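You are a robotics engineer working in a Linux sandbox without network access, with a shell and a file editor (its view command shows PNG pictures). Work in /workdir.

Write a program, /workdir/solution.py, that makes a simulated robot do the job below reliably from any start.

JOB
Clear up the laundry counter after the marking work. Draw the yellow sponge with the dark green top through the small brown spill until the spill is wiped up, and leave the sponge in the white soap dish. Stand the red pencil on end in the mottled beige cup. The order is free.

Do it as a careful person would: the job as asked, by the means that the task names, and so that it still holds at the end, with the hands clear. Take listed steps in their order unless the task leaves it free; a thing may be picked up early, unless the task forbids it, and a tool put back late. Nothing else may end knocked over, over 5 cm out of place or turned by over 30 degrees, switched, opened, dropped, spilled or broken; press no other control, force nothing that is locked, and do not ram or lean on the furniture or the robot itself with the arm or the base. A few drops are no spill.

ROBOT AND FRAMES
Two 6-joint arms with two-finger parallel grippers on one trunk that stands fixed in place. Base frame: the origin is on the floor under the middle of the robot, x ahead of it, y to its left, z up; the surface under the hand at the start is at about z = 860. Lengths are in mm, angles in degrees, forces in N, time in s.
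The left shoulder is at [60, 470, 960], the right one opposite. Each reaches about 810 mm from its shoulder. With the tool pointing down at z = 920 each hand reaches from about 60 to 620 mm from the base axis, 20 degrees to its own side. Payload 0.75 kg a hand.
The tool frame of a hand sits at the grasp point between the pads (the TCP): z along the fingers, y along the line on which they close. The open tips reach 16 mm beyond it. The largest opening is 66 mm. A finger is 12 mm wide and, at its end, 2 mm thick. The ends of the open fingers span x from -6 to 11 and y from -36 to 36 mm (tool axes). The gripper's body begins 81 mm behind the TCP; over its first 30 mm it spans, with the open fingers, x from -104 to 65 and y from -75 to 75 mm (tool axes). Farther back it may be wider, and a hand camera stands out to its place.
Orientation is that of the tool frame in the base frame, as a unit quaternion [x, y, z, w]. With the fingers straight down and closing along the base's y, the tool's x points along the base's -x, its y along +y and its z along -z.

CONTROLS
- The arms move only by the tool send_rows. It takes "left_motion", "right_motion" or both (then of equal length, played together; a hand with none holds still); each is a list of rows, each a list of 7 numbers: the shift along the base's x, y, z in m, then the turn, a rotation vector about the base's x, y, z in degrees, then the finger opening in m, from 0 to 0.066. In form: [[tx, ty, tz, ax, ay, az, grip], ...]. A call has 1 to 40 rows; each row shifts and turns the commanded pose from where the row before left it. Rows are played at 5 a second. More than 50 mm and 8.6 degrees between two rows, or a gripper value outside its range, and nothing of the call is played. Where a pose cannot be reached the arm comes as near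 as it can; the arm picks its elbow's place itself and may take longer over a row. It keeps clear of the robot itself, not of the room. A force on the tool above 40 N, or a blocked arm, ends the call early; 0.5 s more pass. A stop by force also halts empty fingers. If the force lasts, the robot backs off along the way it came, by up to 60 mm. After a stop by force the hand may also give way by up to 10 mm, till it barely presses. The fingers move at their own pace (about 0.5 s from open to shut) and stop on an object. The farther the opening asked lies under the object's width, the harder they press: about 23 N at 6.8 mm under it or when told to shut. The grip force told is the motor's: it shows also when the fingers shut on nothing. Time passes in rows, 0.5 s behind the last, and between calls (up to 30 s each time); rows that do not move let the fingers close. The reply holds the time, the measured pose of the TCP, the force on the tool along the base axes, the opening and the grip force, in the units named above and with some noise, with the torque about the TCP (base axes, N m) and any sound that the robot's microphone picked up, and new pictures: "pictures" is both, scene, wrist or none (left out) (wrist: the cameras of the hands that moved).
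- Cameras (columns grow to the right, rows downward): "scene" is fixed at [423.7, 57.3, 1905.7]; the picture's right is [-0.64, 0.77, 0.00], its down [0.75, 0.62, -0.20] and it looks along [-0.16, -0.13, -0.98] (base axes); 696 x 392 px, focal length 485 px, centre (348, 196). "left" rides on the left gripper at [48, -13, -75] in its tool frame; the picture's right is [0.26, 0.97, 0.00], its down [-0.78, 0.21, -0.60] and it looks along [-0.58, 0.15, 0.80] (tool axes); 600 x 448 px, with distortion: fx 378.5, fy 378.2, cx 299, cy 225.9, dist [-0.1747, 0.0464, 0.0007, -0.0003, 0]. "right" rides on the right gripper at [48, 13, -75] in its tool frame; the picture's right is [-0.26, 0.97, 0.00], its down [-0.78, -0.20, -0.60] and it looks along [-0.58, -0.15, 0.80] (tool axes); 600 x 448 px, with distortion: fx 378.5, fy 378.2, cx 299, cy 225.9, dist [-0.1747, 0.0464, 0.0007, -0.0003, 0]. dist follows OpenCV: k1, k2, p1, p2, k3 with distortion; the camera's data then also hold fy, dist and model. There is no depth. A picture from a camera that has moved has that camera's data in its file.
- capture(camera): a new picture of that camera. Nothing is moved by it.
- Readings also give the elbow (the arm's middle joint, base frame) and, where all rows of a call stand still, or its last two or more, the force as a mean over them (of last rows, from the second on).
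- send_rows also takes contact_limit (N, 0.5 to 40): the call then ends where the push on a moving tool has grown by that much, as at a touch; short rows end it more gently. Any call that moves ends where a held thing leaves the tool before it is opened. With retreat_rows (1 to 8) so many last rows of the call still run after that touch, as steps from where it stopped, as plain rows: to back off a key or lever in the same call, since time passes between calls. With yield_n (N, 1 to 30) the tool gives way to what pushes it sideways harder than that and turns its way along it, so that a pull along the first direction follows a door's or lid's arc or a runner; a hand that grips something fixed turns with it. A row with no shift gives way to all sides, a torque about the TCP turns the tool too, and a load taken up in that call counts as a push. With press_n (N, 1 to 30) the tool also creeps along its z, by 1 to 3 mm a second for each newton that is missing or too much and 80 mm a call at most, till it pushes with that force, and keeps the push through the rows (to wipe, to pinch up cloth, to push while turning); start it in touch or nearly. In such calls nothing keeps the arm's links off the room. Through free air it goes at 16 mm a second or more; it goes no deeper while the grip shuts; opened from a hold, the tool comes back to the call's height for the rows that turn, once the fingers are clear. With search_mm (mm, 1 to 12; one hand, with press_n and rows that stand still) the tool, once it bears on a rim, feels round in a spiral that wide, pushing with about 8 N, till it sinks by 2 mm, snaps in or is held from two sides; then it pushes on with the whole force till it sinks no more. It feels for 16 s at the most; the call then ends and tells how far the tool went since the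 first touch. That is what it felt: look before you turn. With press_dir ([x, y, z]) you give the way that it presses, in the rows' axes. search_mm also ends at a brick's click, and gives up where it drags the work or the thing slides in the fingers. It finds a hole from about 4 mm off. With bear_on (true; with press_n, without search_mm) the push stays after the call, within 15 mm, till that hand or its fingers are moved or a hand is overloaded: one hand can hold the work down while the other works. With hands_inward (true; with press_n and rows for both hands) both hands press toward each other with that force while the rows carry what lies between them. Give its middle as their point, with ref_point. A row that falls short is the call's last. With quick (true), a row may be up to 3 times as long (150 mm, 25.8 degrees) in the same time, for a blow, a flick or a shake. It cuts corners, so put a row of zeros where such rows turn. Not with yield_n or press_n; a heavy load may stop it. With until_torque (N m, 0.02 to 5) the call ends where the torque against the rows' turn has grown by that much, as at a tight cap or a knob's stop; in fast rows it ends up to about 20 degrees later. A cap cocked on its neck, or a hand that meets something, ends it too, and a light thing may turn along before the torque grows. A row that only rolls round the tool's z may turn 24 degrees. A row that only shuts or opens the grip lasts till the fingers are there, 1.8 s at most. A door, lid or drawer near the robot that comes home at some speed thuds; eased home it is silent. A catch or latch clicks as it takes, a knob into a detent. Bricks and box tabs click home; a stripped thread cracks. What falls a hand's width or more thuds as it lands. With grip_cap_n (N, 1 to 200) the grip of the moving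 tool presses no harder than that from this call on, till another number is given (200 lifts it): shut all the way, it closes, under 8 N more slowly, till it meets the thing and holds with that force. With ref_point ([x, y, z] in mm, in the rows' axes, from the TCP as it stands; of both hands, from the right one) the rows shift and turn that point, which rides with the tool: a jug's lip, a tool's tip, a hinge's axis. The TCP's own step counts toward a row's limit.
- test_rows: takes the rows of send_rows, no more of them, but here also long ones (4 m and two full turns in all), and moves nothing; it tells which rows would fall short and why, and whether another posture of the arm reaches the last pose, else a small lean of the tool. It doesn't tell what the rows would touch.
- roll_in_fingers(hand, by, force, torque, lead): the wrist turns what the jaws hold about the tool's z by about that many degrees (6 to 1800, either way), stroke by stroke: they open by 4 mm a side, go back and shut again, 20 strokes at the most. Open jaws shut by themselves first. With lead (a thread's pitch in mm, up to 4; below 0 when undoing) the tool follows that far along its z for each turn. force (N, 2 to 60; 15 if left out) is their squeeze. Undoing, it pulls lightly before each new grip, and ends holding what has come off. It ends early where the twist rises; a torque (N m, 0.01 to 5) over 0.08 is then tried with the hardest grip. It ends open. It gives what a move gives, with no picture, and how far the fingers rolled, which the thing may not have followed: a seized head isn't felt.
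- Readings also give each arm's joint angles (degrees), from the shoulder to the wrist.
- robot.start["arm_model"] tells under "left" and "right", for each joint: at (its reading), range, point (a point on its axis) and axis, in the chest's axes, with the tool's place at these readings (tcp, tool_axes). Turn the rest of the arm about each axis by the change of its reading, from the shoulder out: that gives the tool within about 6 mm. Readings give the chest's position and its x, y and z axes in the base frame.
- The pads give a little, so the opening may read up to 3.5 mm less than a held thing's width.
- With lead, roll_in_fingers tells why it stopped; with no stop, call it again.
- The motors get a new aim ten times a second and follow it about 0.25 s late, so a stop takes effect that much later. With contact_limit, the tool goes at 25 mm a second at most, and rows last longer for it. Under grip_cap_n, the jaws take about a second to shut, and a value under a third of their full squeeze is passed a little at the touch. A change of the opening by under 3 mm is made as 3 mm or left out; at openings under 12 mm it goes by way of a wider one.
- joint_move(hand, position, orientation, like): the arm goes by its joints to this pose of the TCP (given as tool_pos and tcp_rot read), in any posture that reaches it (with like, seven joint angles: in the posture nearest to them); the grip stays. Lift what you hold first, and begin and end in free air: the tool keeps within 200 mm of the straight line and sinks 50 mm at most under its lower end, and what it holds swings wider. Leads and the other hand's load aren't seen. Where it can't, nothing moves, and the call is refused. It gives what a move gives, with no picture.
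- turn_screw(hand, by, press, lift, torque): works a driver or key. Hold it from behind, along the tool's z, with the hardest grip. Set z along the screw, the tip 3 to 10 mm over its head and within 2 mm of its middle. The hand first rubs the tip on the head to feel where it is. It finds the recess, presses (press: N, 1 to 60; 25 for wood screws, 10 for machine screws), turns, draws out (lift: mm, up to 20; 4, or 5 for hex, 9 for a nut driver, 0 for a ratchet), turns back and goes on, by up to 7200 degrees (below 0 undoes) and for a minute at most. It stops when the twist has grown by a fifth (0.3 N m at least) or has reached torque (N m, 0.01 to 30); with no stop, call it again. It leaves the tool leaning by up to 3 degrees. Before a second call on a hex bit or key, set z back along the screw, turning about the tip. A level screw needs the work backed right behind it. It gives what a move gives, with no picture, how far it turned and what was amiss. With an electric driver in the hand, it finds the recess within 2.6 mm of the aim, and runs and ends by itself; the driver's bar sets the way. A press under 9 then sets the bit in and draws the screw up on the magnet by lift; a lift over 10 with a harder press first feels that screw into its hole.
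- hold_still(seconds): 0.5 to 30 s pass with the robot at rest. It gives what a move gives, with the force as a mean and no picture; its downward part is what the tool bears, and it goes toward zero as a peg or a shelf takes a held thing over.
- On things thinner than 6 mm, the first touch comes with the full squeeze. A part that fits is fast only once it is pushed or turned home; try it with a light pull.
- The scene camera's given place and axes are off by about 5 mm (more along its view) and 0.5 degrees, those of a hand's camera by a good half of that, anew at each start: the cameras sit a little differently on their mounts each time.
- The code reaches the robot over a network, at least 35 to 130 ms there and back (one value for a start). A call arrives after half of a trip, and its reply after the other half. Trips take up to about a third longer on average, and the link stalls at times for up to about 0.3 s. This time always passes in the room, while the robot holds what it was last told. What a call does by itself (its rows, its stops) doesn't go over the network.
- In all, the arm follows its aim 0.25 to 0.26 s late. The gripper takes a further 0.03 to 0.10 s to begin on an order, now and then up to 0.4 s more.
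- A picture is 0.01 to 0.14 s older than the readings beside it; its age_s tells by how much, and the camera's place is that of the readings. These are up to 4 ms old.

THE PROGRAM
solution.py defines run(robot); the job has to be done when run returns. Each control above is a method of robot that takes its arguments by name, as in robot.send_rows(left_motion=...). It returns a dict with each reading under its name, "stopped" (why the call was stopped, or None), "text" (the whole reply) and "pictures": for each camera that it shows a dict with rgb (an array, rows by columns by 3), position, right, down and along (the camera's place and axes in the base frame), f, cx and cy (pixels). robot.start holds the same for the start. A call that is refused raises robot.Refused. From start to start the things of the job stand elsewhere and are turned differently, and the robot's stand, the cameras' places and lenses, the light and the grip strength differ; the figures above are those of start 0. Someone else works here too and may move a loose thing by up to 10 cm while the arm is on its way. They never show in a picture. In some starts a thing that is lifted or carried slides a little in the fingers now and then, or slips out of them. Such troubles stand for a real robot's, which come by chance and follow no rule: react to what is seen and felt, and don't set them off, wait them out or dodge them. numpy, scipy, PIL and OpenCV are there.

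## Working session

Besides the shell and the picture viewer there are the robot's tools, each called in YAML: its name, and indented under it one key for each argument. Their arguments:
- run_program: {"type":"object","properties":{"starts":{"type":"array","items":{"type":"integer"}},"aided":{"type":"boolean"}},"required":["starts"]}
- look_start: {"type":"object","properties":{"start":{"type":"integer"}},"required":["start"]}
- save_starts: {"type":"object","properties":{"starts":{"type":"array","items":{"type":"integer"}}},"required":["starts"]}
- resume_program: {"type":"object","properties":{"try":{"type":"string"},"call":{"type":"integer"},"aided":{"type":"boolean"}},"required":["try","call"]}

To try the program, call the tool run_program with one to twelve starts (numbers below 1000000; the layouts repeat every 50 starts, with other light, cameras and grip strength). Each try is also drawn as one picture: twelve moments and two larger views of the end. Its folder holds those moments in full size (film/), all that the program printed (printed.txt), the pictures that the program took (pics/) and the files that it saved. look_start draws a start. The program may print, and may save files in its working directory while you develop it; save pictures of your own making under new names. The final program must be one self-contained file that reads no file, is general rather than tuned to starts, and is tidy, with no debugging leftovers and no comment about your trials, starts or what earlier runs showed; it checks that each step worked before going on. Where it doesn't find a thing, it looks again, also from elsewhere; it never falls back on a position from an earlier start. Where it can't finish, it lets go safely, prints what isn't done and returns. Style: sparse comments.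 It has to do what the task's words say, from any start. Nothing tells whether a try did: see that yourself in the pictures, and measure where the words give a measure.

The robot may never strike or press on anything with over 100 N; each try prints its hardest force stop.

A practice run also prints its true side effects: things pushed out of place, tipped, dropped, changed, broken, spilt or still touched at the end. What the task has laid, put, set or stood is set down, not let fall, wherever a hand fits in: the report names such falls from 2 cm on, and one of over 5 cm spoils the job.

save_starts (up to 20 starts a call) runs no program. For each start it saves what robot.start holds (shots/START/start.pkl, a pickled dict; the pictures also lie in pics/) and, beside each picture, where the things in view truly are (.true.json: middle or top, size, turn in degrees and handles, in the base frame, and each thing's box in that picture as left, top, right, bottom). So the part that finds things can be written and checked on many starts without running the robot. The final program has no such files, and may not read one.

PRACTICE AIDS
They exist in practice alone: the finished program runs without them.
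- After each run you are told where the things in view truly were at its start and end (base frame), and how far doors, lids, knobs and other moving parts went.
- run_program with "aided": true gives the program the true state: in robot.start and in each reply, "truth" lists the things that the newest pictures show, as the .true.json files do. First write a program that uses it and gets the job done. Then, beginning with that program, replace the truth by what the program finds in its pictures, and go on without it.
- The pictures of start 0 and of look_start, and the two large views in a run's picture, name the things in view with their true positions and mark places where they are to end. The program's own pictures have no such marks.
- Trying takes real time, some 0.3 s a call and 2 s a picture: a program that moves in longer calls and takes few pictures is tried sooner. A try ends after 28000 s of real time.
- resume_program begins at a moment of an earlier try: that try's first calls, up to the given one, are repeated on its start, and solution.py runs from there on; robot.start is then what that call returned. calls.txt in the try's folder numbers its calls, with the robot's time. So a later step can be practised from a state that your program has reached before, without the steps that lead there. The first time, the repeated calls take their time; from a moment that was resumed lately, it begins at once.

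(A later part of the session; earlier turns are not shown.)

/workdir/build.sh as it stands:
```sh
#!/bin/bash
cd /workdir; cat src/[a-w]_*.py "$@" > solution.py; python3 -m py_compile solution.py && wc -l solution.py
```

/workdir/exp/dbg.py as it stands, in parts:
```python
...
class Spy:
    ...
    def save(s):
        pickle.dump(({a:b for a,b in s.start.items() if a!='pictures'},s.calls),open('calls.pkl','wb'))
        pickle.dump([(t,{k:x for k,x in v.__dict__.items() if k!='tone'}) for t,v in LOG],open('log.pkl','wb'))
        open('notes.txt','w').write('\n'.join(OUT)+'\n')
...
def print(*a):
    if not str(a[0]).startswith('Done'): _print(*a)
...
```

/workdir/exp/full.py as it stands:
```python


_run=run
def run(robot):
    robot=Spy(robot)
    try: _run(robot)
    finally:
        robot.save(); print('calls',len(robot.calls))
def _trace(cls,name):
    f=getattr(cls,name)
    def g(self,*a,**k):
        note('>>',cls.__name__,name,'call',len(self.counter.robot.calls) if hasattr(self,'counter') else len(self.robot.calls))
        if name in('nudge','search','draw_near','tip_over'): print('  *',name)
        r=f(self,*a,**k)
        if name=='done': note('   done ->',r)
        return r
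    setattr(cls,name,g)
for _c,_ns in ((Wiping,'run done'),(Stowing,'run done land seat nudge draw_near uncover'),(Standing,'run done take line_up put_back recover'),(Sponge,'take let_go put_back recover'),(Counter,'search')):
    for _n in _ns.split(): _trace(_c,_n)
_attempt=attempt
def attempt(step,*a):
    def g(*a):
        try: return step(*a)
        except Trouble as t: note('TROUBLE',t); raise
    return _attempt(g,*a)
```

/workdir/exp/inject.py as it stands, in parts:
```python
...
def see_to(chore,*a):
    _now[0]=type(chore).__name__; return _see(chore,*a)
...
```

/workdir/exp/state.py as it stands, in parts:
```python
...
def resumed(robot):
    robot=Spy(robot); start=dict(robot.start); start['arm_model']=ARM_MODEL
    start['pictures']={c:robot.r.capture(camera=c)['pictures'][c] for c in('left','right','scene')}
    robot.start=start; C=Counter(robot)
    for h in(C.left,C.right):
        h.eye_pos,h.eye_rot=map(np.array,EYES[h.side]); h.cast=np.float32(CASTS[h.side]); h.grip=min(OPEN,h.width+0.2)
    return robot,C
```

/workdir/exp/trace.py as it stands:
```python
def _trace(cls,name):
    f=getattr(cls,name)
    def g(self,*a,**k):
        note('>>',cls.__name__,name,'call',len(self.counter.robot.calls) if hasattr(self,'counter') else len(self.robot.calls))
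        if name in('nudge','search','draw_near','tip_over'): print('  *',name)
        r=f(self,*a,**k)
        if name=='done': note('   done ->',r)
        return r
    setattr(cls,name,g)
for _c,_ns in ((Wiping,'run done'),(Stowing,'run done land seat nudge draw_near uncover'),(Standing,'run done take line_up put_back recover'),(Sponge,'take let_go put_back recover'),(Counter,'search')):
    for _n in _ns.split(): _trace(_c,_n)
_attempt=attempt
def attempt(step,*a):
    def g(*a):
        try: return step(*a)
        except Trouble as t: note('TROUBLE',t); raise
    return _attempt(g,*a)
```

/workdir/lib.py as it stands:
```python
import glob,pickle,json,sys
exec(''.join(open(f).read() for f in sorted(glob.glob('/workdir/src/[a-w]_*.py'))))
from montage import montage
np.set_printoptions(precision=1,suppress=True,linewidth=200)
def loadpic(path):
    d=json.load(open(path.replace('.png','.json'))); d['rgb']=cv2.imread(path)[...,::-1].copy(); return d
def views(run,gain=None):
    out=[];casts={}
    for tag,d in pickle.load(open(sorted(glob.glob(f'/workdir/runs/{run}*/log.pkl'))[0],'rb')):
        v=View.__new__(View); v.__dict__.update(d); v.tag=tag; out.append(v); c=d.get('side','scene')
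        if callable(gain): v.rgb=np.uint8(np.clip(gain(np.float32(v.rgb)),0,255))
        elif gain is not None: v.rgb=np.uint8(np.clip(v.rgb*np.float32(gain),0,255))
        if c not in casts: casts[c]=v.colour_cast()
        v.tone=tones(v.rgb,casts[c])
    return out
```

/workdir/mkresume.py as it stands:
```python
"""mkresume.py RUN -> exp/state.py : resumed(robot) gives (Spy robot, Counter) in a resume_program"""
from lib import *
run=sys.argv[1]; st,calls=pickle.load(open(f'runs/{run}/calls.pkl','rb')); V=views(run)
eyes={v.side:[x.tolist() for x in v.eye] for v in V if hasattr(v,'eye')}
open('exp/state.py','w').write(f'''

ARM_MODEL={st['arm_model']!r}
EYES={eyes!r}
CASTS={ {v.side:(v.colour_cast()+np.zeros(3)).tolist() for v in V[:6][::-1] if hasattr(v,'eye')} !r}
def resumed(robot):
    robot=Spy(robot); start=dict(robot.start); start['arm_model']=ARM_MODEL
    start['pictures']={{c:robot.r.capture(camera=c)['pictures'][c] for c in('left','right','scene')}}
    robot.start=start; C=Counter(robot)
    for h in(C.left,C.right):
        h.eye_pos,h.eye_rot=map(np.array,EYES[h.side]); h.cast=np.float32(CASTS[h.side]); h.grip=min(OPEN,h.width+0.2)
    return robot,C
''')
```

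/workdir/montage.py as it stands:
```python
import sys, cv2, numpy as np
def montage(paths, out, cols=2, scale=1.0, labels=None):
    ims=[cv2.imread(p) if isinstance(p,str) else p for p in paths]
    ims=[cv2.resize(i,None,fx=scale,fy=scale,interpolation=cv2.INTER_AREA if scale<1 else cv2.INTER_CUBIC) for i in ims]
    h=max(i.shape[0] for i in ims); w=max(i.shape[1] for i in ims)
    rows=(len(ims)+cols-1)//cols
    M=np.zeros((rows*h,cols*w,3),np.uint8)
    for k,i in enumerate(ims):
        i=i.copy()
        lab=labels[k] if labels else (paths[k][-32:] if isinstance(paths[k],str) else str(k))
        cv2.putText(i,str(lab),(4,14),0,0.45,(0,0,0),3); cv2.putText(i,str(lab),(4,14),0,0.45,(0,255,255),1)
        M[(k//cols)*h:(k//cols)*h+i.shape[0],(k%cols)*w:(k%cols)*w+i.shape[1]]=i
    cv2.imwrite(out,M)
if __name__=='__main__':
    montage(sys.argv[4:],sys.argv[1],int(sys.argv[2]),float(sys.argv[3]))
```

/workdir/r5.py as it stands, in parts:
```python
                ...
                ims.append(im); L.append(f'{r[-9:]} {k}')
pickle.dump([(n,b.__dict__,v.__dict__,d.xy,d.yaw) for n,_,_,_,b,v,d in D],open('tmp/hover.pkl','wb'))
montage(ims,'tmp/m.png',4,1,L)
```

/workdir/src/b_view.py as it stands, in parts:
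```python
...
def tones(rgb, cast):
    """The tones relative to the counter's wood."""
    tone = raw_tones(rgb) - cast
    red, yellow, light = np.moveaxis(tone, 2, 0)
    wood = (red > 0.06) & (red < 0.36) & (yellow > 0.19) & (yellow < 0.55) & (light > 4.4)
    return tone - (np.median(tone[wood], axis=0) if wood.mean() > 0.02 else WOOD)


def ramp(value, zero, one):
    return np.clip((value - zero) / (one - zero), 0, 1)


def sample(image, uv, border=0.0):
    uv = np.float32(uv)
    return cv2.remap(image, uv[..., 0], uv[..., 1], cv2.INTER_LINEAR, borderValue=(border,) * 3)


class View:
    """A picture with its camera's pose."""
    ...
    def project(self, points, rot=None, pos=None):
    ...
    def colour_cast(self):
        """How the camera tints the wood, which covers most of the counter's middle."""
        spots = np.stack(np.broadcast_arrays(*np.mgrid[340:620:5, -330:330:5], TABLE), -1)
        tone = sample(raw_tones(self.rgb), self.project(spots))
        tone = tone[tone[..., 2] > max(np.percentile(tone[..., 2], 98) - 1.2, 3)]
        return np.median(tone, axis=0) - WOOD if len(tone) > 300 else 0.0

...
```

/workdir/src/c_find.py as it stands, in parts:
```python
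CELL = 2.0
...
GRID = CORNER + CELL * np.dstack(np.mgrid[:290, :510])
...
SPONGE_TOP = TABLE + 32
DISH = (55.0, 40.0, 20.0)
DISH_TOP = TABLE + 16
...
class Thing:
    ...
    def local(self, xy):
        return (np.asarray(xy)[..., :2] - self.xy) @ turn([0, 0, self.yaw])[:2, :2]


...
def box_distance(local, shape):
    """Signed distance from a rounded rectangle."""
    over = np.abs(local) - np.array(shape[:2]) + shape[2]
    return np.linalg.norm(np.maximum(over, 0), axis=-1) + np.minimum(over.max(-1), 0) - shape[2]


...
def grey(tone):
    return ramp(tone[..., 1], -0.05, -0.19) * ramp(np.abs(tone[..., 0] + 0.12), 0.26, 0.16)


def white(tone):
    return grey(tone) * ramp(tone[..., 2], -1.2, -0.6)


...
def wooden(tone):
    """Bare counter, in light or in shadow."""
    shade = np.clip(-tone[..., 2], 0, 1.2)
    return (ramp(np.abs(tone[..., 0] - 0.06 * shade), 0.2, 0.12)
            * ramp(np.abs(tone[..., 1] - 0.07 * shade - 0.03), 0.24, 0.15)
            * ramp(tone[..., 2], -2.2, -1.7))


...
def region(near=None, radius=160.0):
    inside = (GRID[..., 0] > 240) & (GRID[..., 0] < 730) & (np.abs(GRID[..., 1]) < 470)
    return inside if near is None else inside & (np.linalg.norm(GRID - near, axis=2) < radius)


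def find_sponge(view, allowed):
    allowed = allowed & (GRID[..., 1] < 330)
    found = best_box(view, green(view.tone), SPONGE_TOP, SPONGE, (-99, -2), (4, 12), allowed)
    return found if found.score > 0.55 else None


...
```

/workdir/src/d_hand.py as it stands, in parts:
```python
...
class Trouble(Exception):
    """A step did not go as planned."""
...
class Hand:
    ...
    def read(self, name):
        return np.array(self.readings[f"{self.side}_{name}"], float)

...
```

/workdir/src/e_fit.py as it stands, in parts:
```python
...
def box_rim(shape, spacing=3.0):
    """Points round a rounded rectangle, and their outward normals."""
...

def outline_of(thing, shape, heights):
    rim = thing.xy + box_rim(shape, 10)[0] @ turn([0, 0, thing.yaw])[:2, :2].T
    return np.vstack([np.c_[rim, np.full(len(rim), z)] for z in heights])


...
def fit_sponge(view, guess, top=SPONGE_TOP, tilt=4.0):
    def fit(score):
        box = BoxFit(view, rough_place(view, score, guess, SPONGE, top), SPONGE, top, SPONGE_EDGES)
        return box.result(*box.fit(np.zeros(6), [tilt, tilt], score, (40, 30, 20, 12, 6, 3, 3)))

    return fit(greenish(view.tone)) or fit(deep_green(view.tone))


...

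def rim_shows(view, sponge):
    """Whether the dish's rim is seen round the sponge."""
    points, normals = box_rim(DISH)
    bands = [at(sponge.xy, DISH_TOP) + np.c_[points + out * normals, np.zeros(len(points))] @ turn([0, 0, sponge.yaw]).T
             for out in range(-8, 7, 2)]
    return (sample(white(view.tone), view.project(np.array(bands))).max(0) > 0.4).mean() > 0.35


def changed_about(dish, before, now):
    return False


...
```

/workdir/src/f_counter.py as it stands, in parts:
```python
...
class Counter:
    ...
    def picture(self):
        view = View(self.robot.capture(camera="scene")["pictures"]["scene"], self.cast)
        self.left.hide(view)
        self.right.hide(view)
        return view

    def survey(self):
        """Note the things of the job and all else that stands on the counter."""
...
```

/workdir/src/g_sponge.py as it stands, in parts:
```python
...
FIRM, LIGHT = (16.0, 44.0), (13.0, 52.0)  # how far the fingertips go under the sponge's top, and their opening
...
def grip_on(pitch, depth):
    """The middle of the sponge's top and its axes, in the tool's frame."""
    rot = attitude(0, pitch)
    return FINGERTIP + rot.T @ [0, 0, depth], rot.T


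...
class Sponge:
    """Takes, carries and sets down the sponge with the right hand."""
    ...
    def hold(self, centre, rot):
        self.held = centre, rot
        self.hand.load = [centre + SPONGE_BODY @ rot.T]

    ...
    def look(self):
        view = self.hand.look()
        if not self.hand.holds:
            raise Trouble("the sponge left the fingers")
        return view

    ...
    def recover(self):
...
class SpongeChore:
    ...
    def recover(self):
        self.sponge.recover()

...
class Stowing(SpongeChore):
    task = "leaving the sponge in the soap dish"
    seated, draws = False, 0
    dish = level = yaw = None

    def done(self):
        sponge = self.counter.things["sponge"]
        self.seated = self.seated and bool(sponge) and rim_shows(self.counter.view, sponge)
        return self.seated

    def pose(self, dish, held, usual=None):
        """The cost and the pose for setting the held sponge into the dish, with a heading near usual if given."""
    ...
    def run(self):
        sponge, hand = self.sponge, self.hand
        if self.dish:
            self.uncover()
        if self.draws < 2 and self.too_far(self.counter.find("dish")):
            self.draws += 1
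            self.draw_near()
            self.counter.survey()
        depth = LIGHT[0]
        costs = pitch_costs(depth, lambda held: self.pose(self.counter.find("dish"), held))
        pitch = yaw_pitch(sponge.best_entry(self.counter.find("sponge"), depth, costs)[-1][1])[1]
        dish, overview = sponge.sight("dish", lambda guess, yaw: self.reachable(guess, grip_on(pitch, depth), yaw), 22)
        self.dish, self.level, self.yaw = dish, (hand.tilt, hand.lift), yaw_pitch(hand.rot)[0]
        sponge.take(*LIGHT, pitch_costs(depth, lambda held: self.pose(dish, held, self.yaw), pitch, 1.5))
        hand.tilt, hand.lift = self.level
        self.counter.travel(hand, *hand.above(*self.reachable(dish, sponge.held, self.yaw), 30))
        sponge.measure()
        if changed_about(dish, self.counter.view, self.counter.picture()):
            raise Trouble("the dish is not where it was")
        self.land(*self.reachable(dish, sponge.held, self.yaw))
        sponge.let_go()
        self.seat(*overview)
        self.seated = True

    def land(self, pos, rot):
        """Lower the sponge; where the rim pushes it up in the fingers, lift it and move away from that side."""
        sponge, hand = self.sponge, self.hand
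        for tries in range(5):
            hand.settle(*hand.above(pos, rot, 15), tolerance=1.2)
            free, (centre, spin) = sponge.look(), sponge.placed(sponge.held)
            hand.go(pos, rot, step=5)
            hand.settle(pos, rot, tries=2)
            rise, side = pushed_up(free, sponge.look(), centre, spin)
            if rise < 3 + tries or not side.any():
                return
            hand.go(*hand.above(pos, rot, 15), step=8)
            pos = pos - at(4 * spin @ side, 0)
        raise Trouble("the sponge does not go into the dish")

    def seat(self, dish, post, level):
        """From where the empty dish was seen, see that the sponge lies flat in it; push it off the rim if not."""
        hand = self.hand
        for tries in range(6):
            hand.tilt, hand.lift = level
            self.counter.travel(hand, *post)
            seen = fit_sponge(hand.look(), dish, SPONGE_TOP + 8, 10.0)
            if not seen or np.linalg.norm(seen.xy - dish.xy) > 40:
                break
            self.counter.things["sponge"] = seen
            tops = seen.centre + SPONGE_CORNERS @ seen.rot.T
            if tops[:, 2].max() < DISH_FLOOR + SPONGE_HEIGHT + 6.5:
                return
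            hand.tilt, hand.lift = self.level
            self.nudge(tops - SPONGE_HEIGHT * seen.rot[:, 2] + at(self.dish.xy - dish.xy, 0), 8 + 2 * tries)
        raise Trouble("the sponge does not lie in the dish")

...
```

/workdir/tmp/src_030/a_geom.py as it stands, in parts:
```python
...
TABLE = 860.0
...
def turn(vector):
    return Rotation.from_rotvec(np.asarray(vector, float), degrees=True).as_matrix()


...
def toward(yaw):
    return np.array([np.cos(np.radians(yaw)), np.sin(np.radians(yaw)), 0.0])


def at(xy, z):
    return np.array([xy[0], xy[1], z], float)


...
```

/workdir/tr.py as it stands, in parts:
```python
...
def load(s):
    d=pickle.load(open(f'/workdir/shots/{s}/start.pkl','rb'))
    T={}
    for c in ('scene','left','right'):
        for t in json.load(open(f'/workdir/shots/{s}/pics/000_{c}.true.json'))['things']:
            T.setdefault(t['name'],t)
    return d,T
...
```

View /workdir/tmp/m.png

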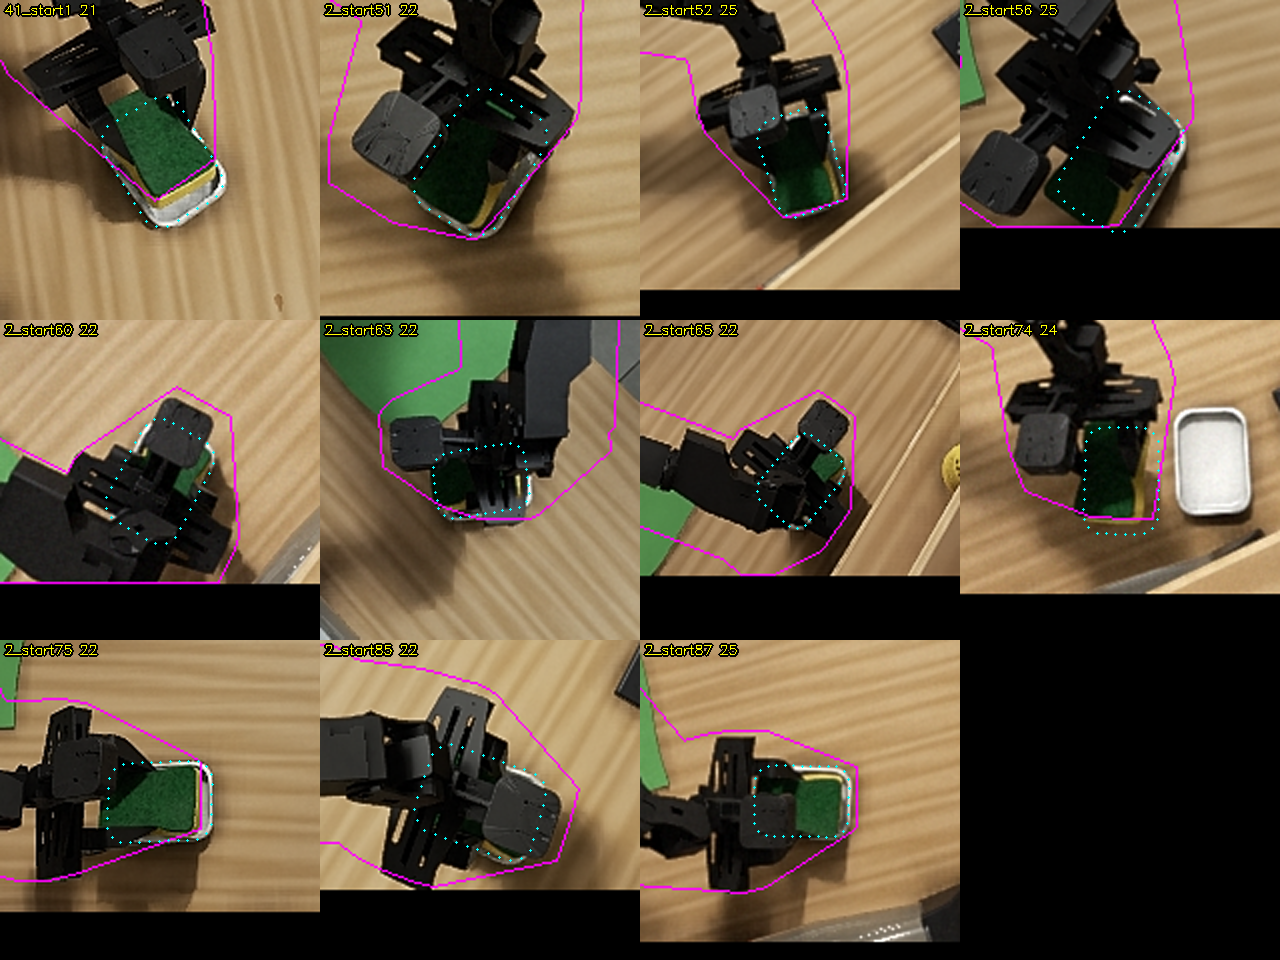

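```bash
cd /workdir && python - <<'E'
p='src/e_fit.py'; s=open(p).read()
s=s.replace('''def changed_about(dish, before, now):
    return False
''','''def change_about(dish, before, now):
    """The area round the dish, in square mm, that has turned from white to wood or from wood to white."""
    def found(view, score):
        return sample(np.float32(score), view.project(np.dstack([GRID, np.full(GRID.shape[:2], DISH_TOP)]))) > 0.5

    distance, clear = box_distance(dish.local(GRID), DISH), cv2.erode(now.free, np.ones((15, 15)))
    gone = found(before, white(before.tone)) & found(now, wooden(now.tone)) & (distance < 20)
    pale = grey(now.tone) * ramp(now.tone[..., 2] + clear, -0.6, -0.3)
    come = found(before, wooden(before.tone)) & found(now, pale) & (distance < 120)
    return CELL ** 2 * ndimage.binary_opening(gone | come, np.ones((2, 2))).sum()
''')
open(p,'w').write(s)
E
cat > r6.py <<'E'
from lib import *
def mk(d):
    v=View.__new__(View); v.__dict__.update(d); return v
rng=np.random.default_rng(0); ims=[];L=[]
for n,b,v,xy,yaw in pickle.load(open('tmp/hover.pkl','rb')):
    b,v,d=mk(b),mk(v),Thing(xy,yaw); cast=b.colour_cast()
    real=change_about(d,b,v); res=[]
    if n!='start74':
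        foot=cv2.fillConvexPoly(np.zeros_like(b.free),cv2.convexHull(np.int32(b.project(outline_of(d,np.add(DISH,3),(TABLE,DISH_TOP))))),1.0)
        arm=(wooden(v.tone)<0.5)&(cv2.erode(v.free,np.ones((15,15)))<0.5)&~((foot>0)&(grey(v.tone)>0.4)&(v.tone[...,2]>-1.0)&(np.abs(v.tone[...,2]-b.tone[...,2])<0.9)&(cv2.erode(foot,np.ones((9,9)))==0))
        arm=ndimage.binary_opening(arm,iterations=1)
        ok=np.float32((wooden(v.tone)>0.5)&(wooden(b.tone)>0.5)); g=lambda x:cv2.GaussianBlur(x,(0,0),4)
        sh=np.exp(np.where(g(ok)>0.02,g(ok*(v.tone[...,2]-b.tone[...,2]))/(g(ok)+1e-6),-0.9))
        bare=cv2.inpaint(b.rgb,np.uint8(cv2.dilate(foot,np.ones((9,9)))),5,cv2.INPAINT_TELEA)
        for k in range(24):
            s=rng.uniform(45,100)*toward(15*k)[:2]; du=b.project(at(d.xy+s,DISH_TOP))-b.project(at(d.xy,DISH_TOP))
            M=np.float32([[1,0,du[0]],[0,1,du[1]]]); w=lambda x:cv2.warpAffine(x,M,(696,392))
            im=np.where(w(foot)[...,None]>0.5,w(b.rgb),bare)*sh[...,None]; im=np.uint8(np.clip(np.where(arm[...,None],v.rgb,im),0,255))
            u=copy.copy(v); u.rgb=im; u.tone=tones(im,cast); res.append(change_about(d,b,u))
            if k==8:
                c=np.int32(b.project(at(d.xy,DISH_TOP))); p=cv2.copyMakeBorder(im[...,::-1],80,80,80,80,0); ims.append(cv2.resize(p[c[1]:c[1]+160,c[0]:c[0]+160],None,fx=1.5,fy=1.5)); L.append(f'{n} {res[-1]}')
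    print(n,'real',real,'synthetic',np.sort(res)[:7],'hit',np.mean(np.array(res)>150).round(2) if res else '')
montage(ims,'tmp/m.png',5,1,L)
E
python r6.py
```

```text
start1 real 192.0 synthetic [1728. 1752. 1940. 2708. 2844. 3044. 3388.] hit 1.0
start51 real 296.0 synthetic [1248. 1788. 1864. 2056. 3076. 3380. 3516.] hit 1.0
start52 real 380.0 synthetic [1592. 1624. 1912. 2212. 2276. 4820. 5080.] hit 1.0
start56 real 156.0 synthetic [ 748.  748.  880. 1008. 1072. 1440. 1512.] hit 1.0
start60 real 588.0 synthetic [ 856.  876.  884. 1040. 1124. 1516. 1576.] hit 1.0
start63 real 488.0 synthetic [1884. 2024. 2152. 2168. 2208. 2596. 3256.] hit 1.0
start65 real 324.0 synthetic [ 640. 1200. 1244. 1852. 2152. 2152. 2856.] hit 1.0
start74 real 12184.0 synthetic [] hit 
start75 real 228.0 synthetic [1728. 1944. 2392. 3144. 3240. 4052. 4240.] hit 1.0
start85 real 112.0 synthetic [1224. 1244. 1352. 1844. 1984. 2024. 2048.] hit 1.0
start87 real 680.0 synthetic [1716. 2336. 2500. 2612. 3068. 4192. 4964.] hit 1.0
```

```bash
cd /workdir && cat > r7.py <<'E'
from lib import *
def mk(d):
    v=View.__new__(View); v.__dict__.update(d); return v
ims=[];L=[]
for n,before,now,xy,yaw in pickle.load(open('tmp/hover.pkl','rb')):
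    before,now,dish=mk(before),mk(now),Thing(xy,yaw)
    clear=cv2.erode(now.free,np.ones((15,15)))
    gone=(white(before.tone)>0.5)&(wooden(now.tone)>0.5); come=(wooden(before.tone)>0.5)&(grey(now.tone)*ramp(now.tone[...,2]+clear,-0.6,-0.3)>0.5)
    im=now.rgb[...,::-1].copy(); im[gone]=(0,0,255); im[come]=(255,0,0)
    c=np.int32(before.project(at(dish.xy,DISH_TOP))); p=cv2.copyMakeBorder(im,80,80,80,80,0)
    ims.append(cv2.resize(p[c[1]:c[1]+160,c[0]:c[0]+160],None,fx=2,fy=2,interpolation=cv2.INTER_NEAREST)); L.append(n)
montage(ims,'tmp/m.png',4,1,L)
E
python r7.py
```

```text
(no output)
```

View /workdir/tmp/m.png

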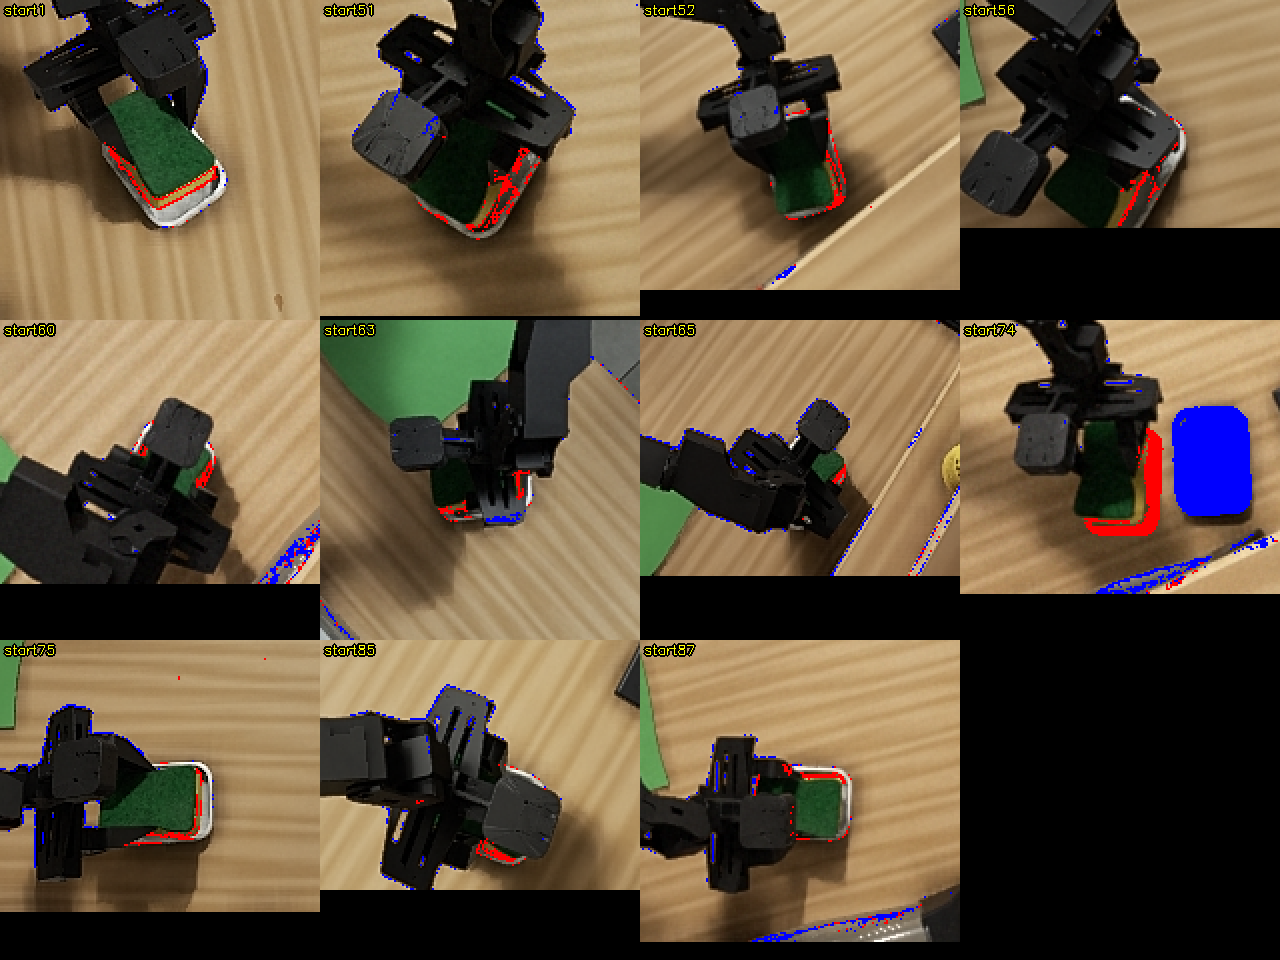

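```bash
cd /workdir && python - <<'E'
p='src/e_fit.py'; s=open(p).read()
s=s.replace('''    come = found(before, wooden(before.tone)) & found(now, pale) & (distance < 120)
    return CELL ** 2 * ndimage.binary_opening(gone | come, np.ones((2, 2))).sum()
''','''    come = found(before, cv2.erode(wooden(before.tone), np.ones((5, 5)))) & found(now, pale) & (distance < 120)
    return CELL ** 2 * ndimage.binary_opening(gone | come, np.ones((4, 4))).sum()
''')
open(p,'w').write(s)
E
sed -i 's/>150)/>400)/' r6.py; python r6.py
```

```text
start1 real 0.0 synthetic [1064. 1412. 1416. 1524. 1856. 2052. 2428.] hit 1.0
start51 real 0.0 synthetic [ 324.  324.  648.  804. 1724. 1864. 2032.] hit 0.92
start52 real 80.0 synthetic [ 580.  584.  680.  760. 1156. 2972. 3576.] hit 1.0
start56 real 0.0 synthetic [256. 256. 256. 368. 548. 580. 860.] hit 0.83
start60 real 0.0 synthetic [188. 200. 228. 228. 228. 416. 612.] hit 0.79
start63 real 0.0 synthetic [1064. 1068. 1068. 1068. 1068. 1412. 2080.] hit 1.0
start65 real 0.0 synthetic [ 180.  324.  372.  800. 1192. 1716. 1756.] hit 0.88
start74 real 11260.0 synthetic [] hit 
start75 real 0.0 synthetic [1056. 1060. 1060. 1896. 2160. 2768. 2824.] hit 1.0
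start85 real 0.0 synthetic [ 272.  408.  444.  788. 1160. 1224. 1272.] hit 0.96
start87 real 0.0 synthetic [ 616. 1096. 1352. 1360. 1716. 2736. 3480.] hit 1.0
```

```bash
cd /workdir && python - <<'E'
p='src/g_sponge.py'; s=open(p).read()
s=s.replace('''        if changed_about(dish, self.counter.view, self.counter.picture()):
            raise Trouble("the dish is not where it was")
        self.land(''','''        self.confirm(dish)
        self.land(''')
s=s.replace('''    def land(self, pos, rot):''','''    def confirm(self, dish):
        """The held sponge hides the dish from the hand's camera, so see from above that it is still there."""
        if change_about(dish, self.counter.view, self.counter.picture()) > self.glare:
            self.glare *= 5
            self.counter.survey()
            raise Trouble("the dish is not where it was")

    def land(self, pos, rot):''')
s=s.replace("    seated, draws = False, 0\n","    seated, draws, glare = False, 0, 250.0  # glare: how much change in the picture is put down to the light\n")
s=s.replace("bool(sponge) and rim_shows(self.counter.view, sponge)","bool(sponge) and rim_share(self.counter.view, sponge) > 0.35")
s=s.replace('''            seen = fit_sponge(hand.look(), dish, SPONGE_TOP + 8, 10.0)
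            if not seen or np.linalg.norm(seen.xy - dish.xy) > 40:
''','''            view = hand.look()
            seen = fit_sponge(view, dish, SPONGE_TOP + 8, 10.0)
            if not seen or np.linalg.norm(seen.xy - dish.xy) > 40 or rim_share(view, dish) < 0.22:
''')
open(p,'w').write(s)
p='src/e_fit.py'; s=open(p).read()
old=s[s.index("def rim_shows"):s.index("def change_about")]
s=s.replace(old,'''def rim_share(view, place):
    """How much of the dish's rim is seen round a place."""
    bands = [outline_of(place, DISH, [DISH_TOP], out) for out in range(-8, 7, 2)]
    return (sample(white(view.tone), view.project(np.array(bands))).max(0) > 0.4).mean()


''')
s=s.replace('''def outline_of(thing, shape, heights):
    rim = thing.xy + box_rim(shape, 10)[0] @ turn([0, 0, thing.yaw])[:2, :2].T
''','''def outline_of(thing, shape, heights, out=0.0):
    points, normals = box_rim(shape, 10)
    rim = thing.xy + (points + out * normals) @ turn([0, 0, thing.yaw])[:2, :2].T
''')
open(p,'w').write(s)
E
cat > r3.py <<'E'
from lib import *
A=[];B=[]
for r in sorted(glob.glob('runs/03[59]_*')+glob.glob('runs/042_*')):
    try: V=views(r[5:])
    except Exception as e: continue
    out=[round(rim_share(v,Thing(*v.args[1])),2) for v in V if v.tag.endswith('seat') and hasattr(v,'args')]
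    v=[v for v in V if v.tag=='scene'][-1]; s=find_sponge(v,region())
    print(r[5:],*out[:2],'end',s and round(rim_share(v,s),2),end=' | ')
E
python r3.py; echo; grep -n -B12 "Stowing land" runs/042_start74/notes.txt | cut -c1-150
```

```text
035_start22 0.53 end 0.56 | 035_start23 0.53 0.53 end 0.59 | 035_start26 0.74 end 0.88 | 035_start27 0.56 end 1.0 | 035_start28 0.62 end 0.62 | 035_start30 0.56 0.5 end 0.79 | 035_start31 0.53 end 0.94 | 035_start32 0.74 end 0.53 | 035_start33 0.62 end 0.94 | 035_start34 0.56 end 0.82 | 039_start0 0.53 end 0.82 | 039_start1 0.21 0.21 end 0.18 | 039_start23 0.62 end 0.59 | 039_start24 0.53 end 0.82 | 039_start30 0.53 end 0.76 | 039_start31 0.53 end 0.88 | 039_start33 0.74 end 1.0 | 039_start34 0.56 end 0.97 | 039_start4 0.35 0.53 end 0.76 | 039_start7 0.76 end 0.88 | 042_start51 0.59 end 0.91 | 042_start52 0.53 end 0.97 | 042_start56 0.56 end 0.79 | 042_start60 0.5 end 0.71 | 042_start63 0.59 end 0.79 | 042_start65 0.59 end 0.97 | 042_start74 0.0 end 0.0 | 042_start75 0.59 end 0.97 | 042_start85 0.74 end 1.0 | 042_start87 0.74 end 0.91 | 
41-     close_dish shift [ 1.5 -0.1 -0.4] [-0.1  1.   0.3] 0.98
42->> Sponge take call 53
43-20 call 55 sight/glance/vantage right [395.7 -79.1 984. ] [72. 12.] 66.1 0.1
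44-     fit_sponge {'yaw': np.float64(67.73), 'score': np.float64(1.0), 'centre': array([414.2, -15.8, 882.7]), 'tilt': array([-1.4,  2.2, -0. ])}
45-21 call 57 g/take/sight right [425.5 -20.7 929.1] [68. 32.] 66.1 0.1
46-     close_sponge shift [ 0.1  6.5 -1.8] [ 0.9 -0.9  0.9] 1.0
47-   !! 63 [] stopped in row 3 (right hand): the held thing left the tool; the commanded pose is now the measured one
48-22 call 65 take/measure/look right [422.9 -15.6 929.7] [69. 32.] 51.8 3.4
49-     fit_held shift [ 4.8 -0.2  0.7] [-0.1 -1.8 -0.3] 1.02
50-23 call 67 run/measure/look right [ 644.4 -134.5  945.8] [-23.  47.] 51.8 3.4
51-     fit_held shift [ 4.5 -0.3  0.9] [ 0.2 -1.6 -0.9] 1.0
52-24 call 68 scene
53:>> Stowing land call 68
```

```bash
cd /workdir && sed -i 's/rim_share(view, dish) < 0.22/rim_share(view, dish) < 0.27/' src/g_sponge.py && python mkresume.py 042_start74 && cat > exp/e25.py <<'E'


def run(robot):
    robot,C=resumed(robot)
    try:
        sp=Sponge(C); S=Stowing(sp); R=C.right; R.grip=LIGHT[1]
        sp.gripped=grip_on(32,LIGHT[0]); sp.hold(*sp.gripped); sp.taken_from=Thing((420,-18),68); sp.level=(np.eye(3),0.0); C.front=330
        C.survey(); print({k:t and (t.xy,t.yaw) for k,t in C.things.items()})
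        off=C.things['dish'].xy-[686,-41]
        C.origins={'dish':Thing(off+[667,-138],-26)}
        S.dish=Thing((660,-140),-24); S.level=(np.eye(3),0.0)
        S.recover()
        print('result',see_to(S))
    finally: robot.save(); print('calls',len(robot.calls))
E
./build.sh exp/dbg.py exp/state.py exp/trace.py exp/e25.py
```

```text
1980 solution.py
```

resume_program:
  try: "042_start74"
  call: 67

```text
start 74: the program ran to its end; ended at 232 s after 65 calls; force stops 0; side effects: none; picture: runs/043_start74/film.png
truly, at the start (base frame, mm): sponge middle [386.0, -20.0, 876.0]; soap dish middle [667.0, -138.0, 868.0], turned -26.0 degrees; eye pencil middle [404.0, 133.0, 864.0], turned 148.0 degrees; brush cup middle [410.0, 253.0, 905.0], turned -22.0 degrees; ultrasonic cleaner start button middle [571.0, 320.0, 909.0], slid to -0.0 (shut 0.0, open 4.0)
truly, at the end (base frame, mm): sponge middle [671.0, -105.0, 880.0]; soap dish middle [672.0, -106.0, 868.0], turned -12.0 degrees; eye pencil middle [404.0, 133.0, 864.0], turned 148.0 degrees; brush cup middle [410.0, 253.0, 905.0], turned -22.0 degrees; mixing cup middle [470.0, 600.0, 903.0], turned -90.0 degrees; green wiping cloth middle [462.0, -422.0, 863.0], its own corners [[363.0, -318.0, 863.0], [357.0, -516.0, 863.0], [556.0, -522.0, 864.0], [562.0, -325.0, 865.0]], 100% lying open; ultrasonic cleaner start button middle [571.0, 320.0, 909.0], slid to -0.0 (shut 0.0, open 4.0)
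truly, parts that move: ultrasonic cleaner start button slides from 0 (shut) to 4 (open) mm: -0 at the start, -0 to -0 on the way, -0 at the end; ultrasonic cleaner lid turns from 0 (shut) to 105 (open) degrees: -0 at the start, -0 to -0 on the way, -0 at the end; towel warmer door turns from 0 (shut) to 110 (open) degrees: 0 at the start, 0 to 0 on the way, -0 at the end; battery charger spring contact slides from 0 (shut) to 4 (open) mm: -0 at the start, -0 to -0 on the way, -0 at the end; cleaning cupboard right door turns from 0 (shut) to 100 (open) degrees: 0 at the start, 0 to 0 on the way, 0 at the end; hand vacuum power button slides from 0 (shut) to 2 (open) mm: -0 at the start, -0 to -0 on the way, -0 at the end
{'sponge': None, 'dish': (array([686., -42.]), 162.0), 'pencil': (array([405. , 130.3]), 57.8792820816505), 'cup': (array([410. , 250.8]), 0.0)}
  * draw_near
result True
calls 62
```

```bash
cd /workdir && cat runs/02[4-9]_*/notes.txt runs/03[059]_*/notes.txt runs/042_*/notes.txt | grep TROUBLE | sort | uniq -c | sort -rn; grep -l "sponge is not where\|pencil is not where" runs/0[234]*/notes.txt | tr '\n' ' '; ./build.sh exp/dbg.py exp/full.py
```

```text
     22 TROUBLE the sponge is not where it was
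     16 TROUBLE the cup is not where it was
     13 TROUBLE the sponge is out of reach
     12 TROUBLE the dish is not where it was
      7 TROUBLE the fingers missed the pencil
      6 TROUBLE a place is out of reach
      5 TROUBLE the sponge is nowhere to be seen
      5 TROUBLE the dish is out of reach
      4 TROUBLE there is no place to look from
      4 TROUBLE the sponge left the fingers
      2 TROUBLE the sponge does not lie in the dish
      2 TROUBLE the sponge clings to the fingers
      2 TROUBLE the dish has been moved
runs/024_start10/notes.txt runs/028_start1/notes.txt runs/040_start1/notes.txt 1962 solution.py
```

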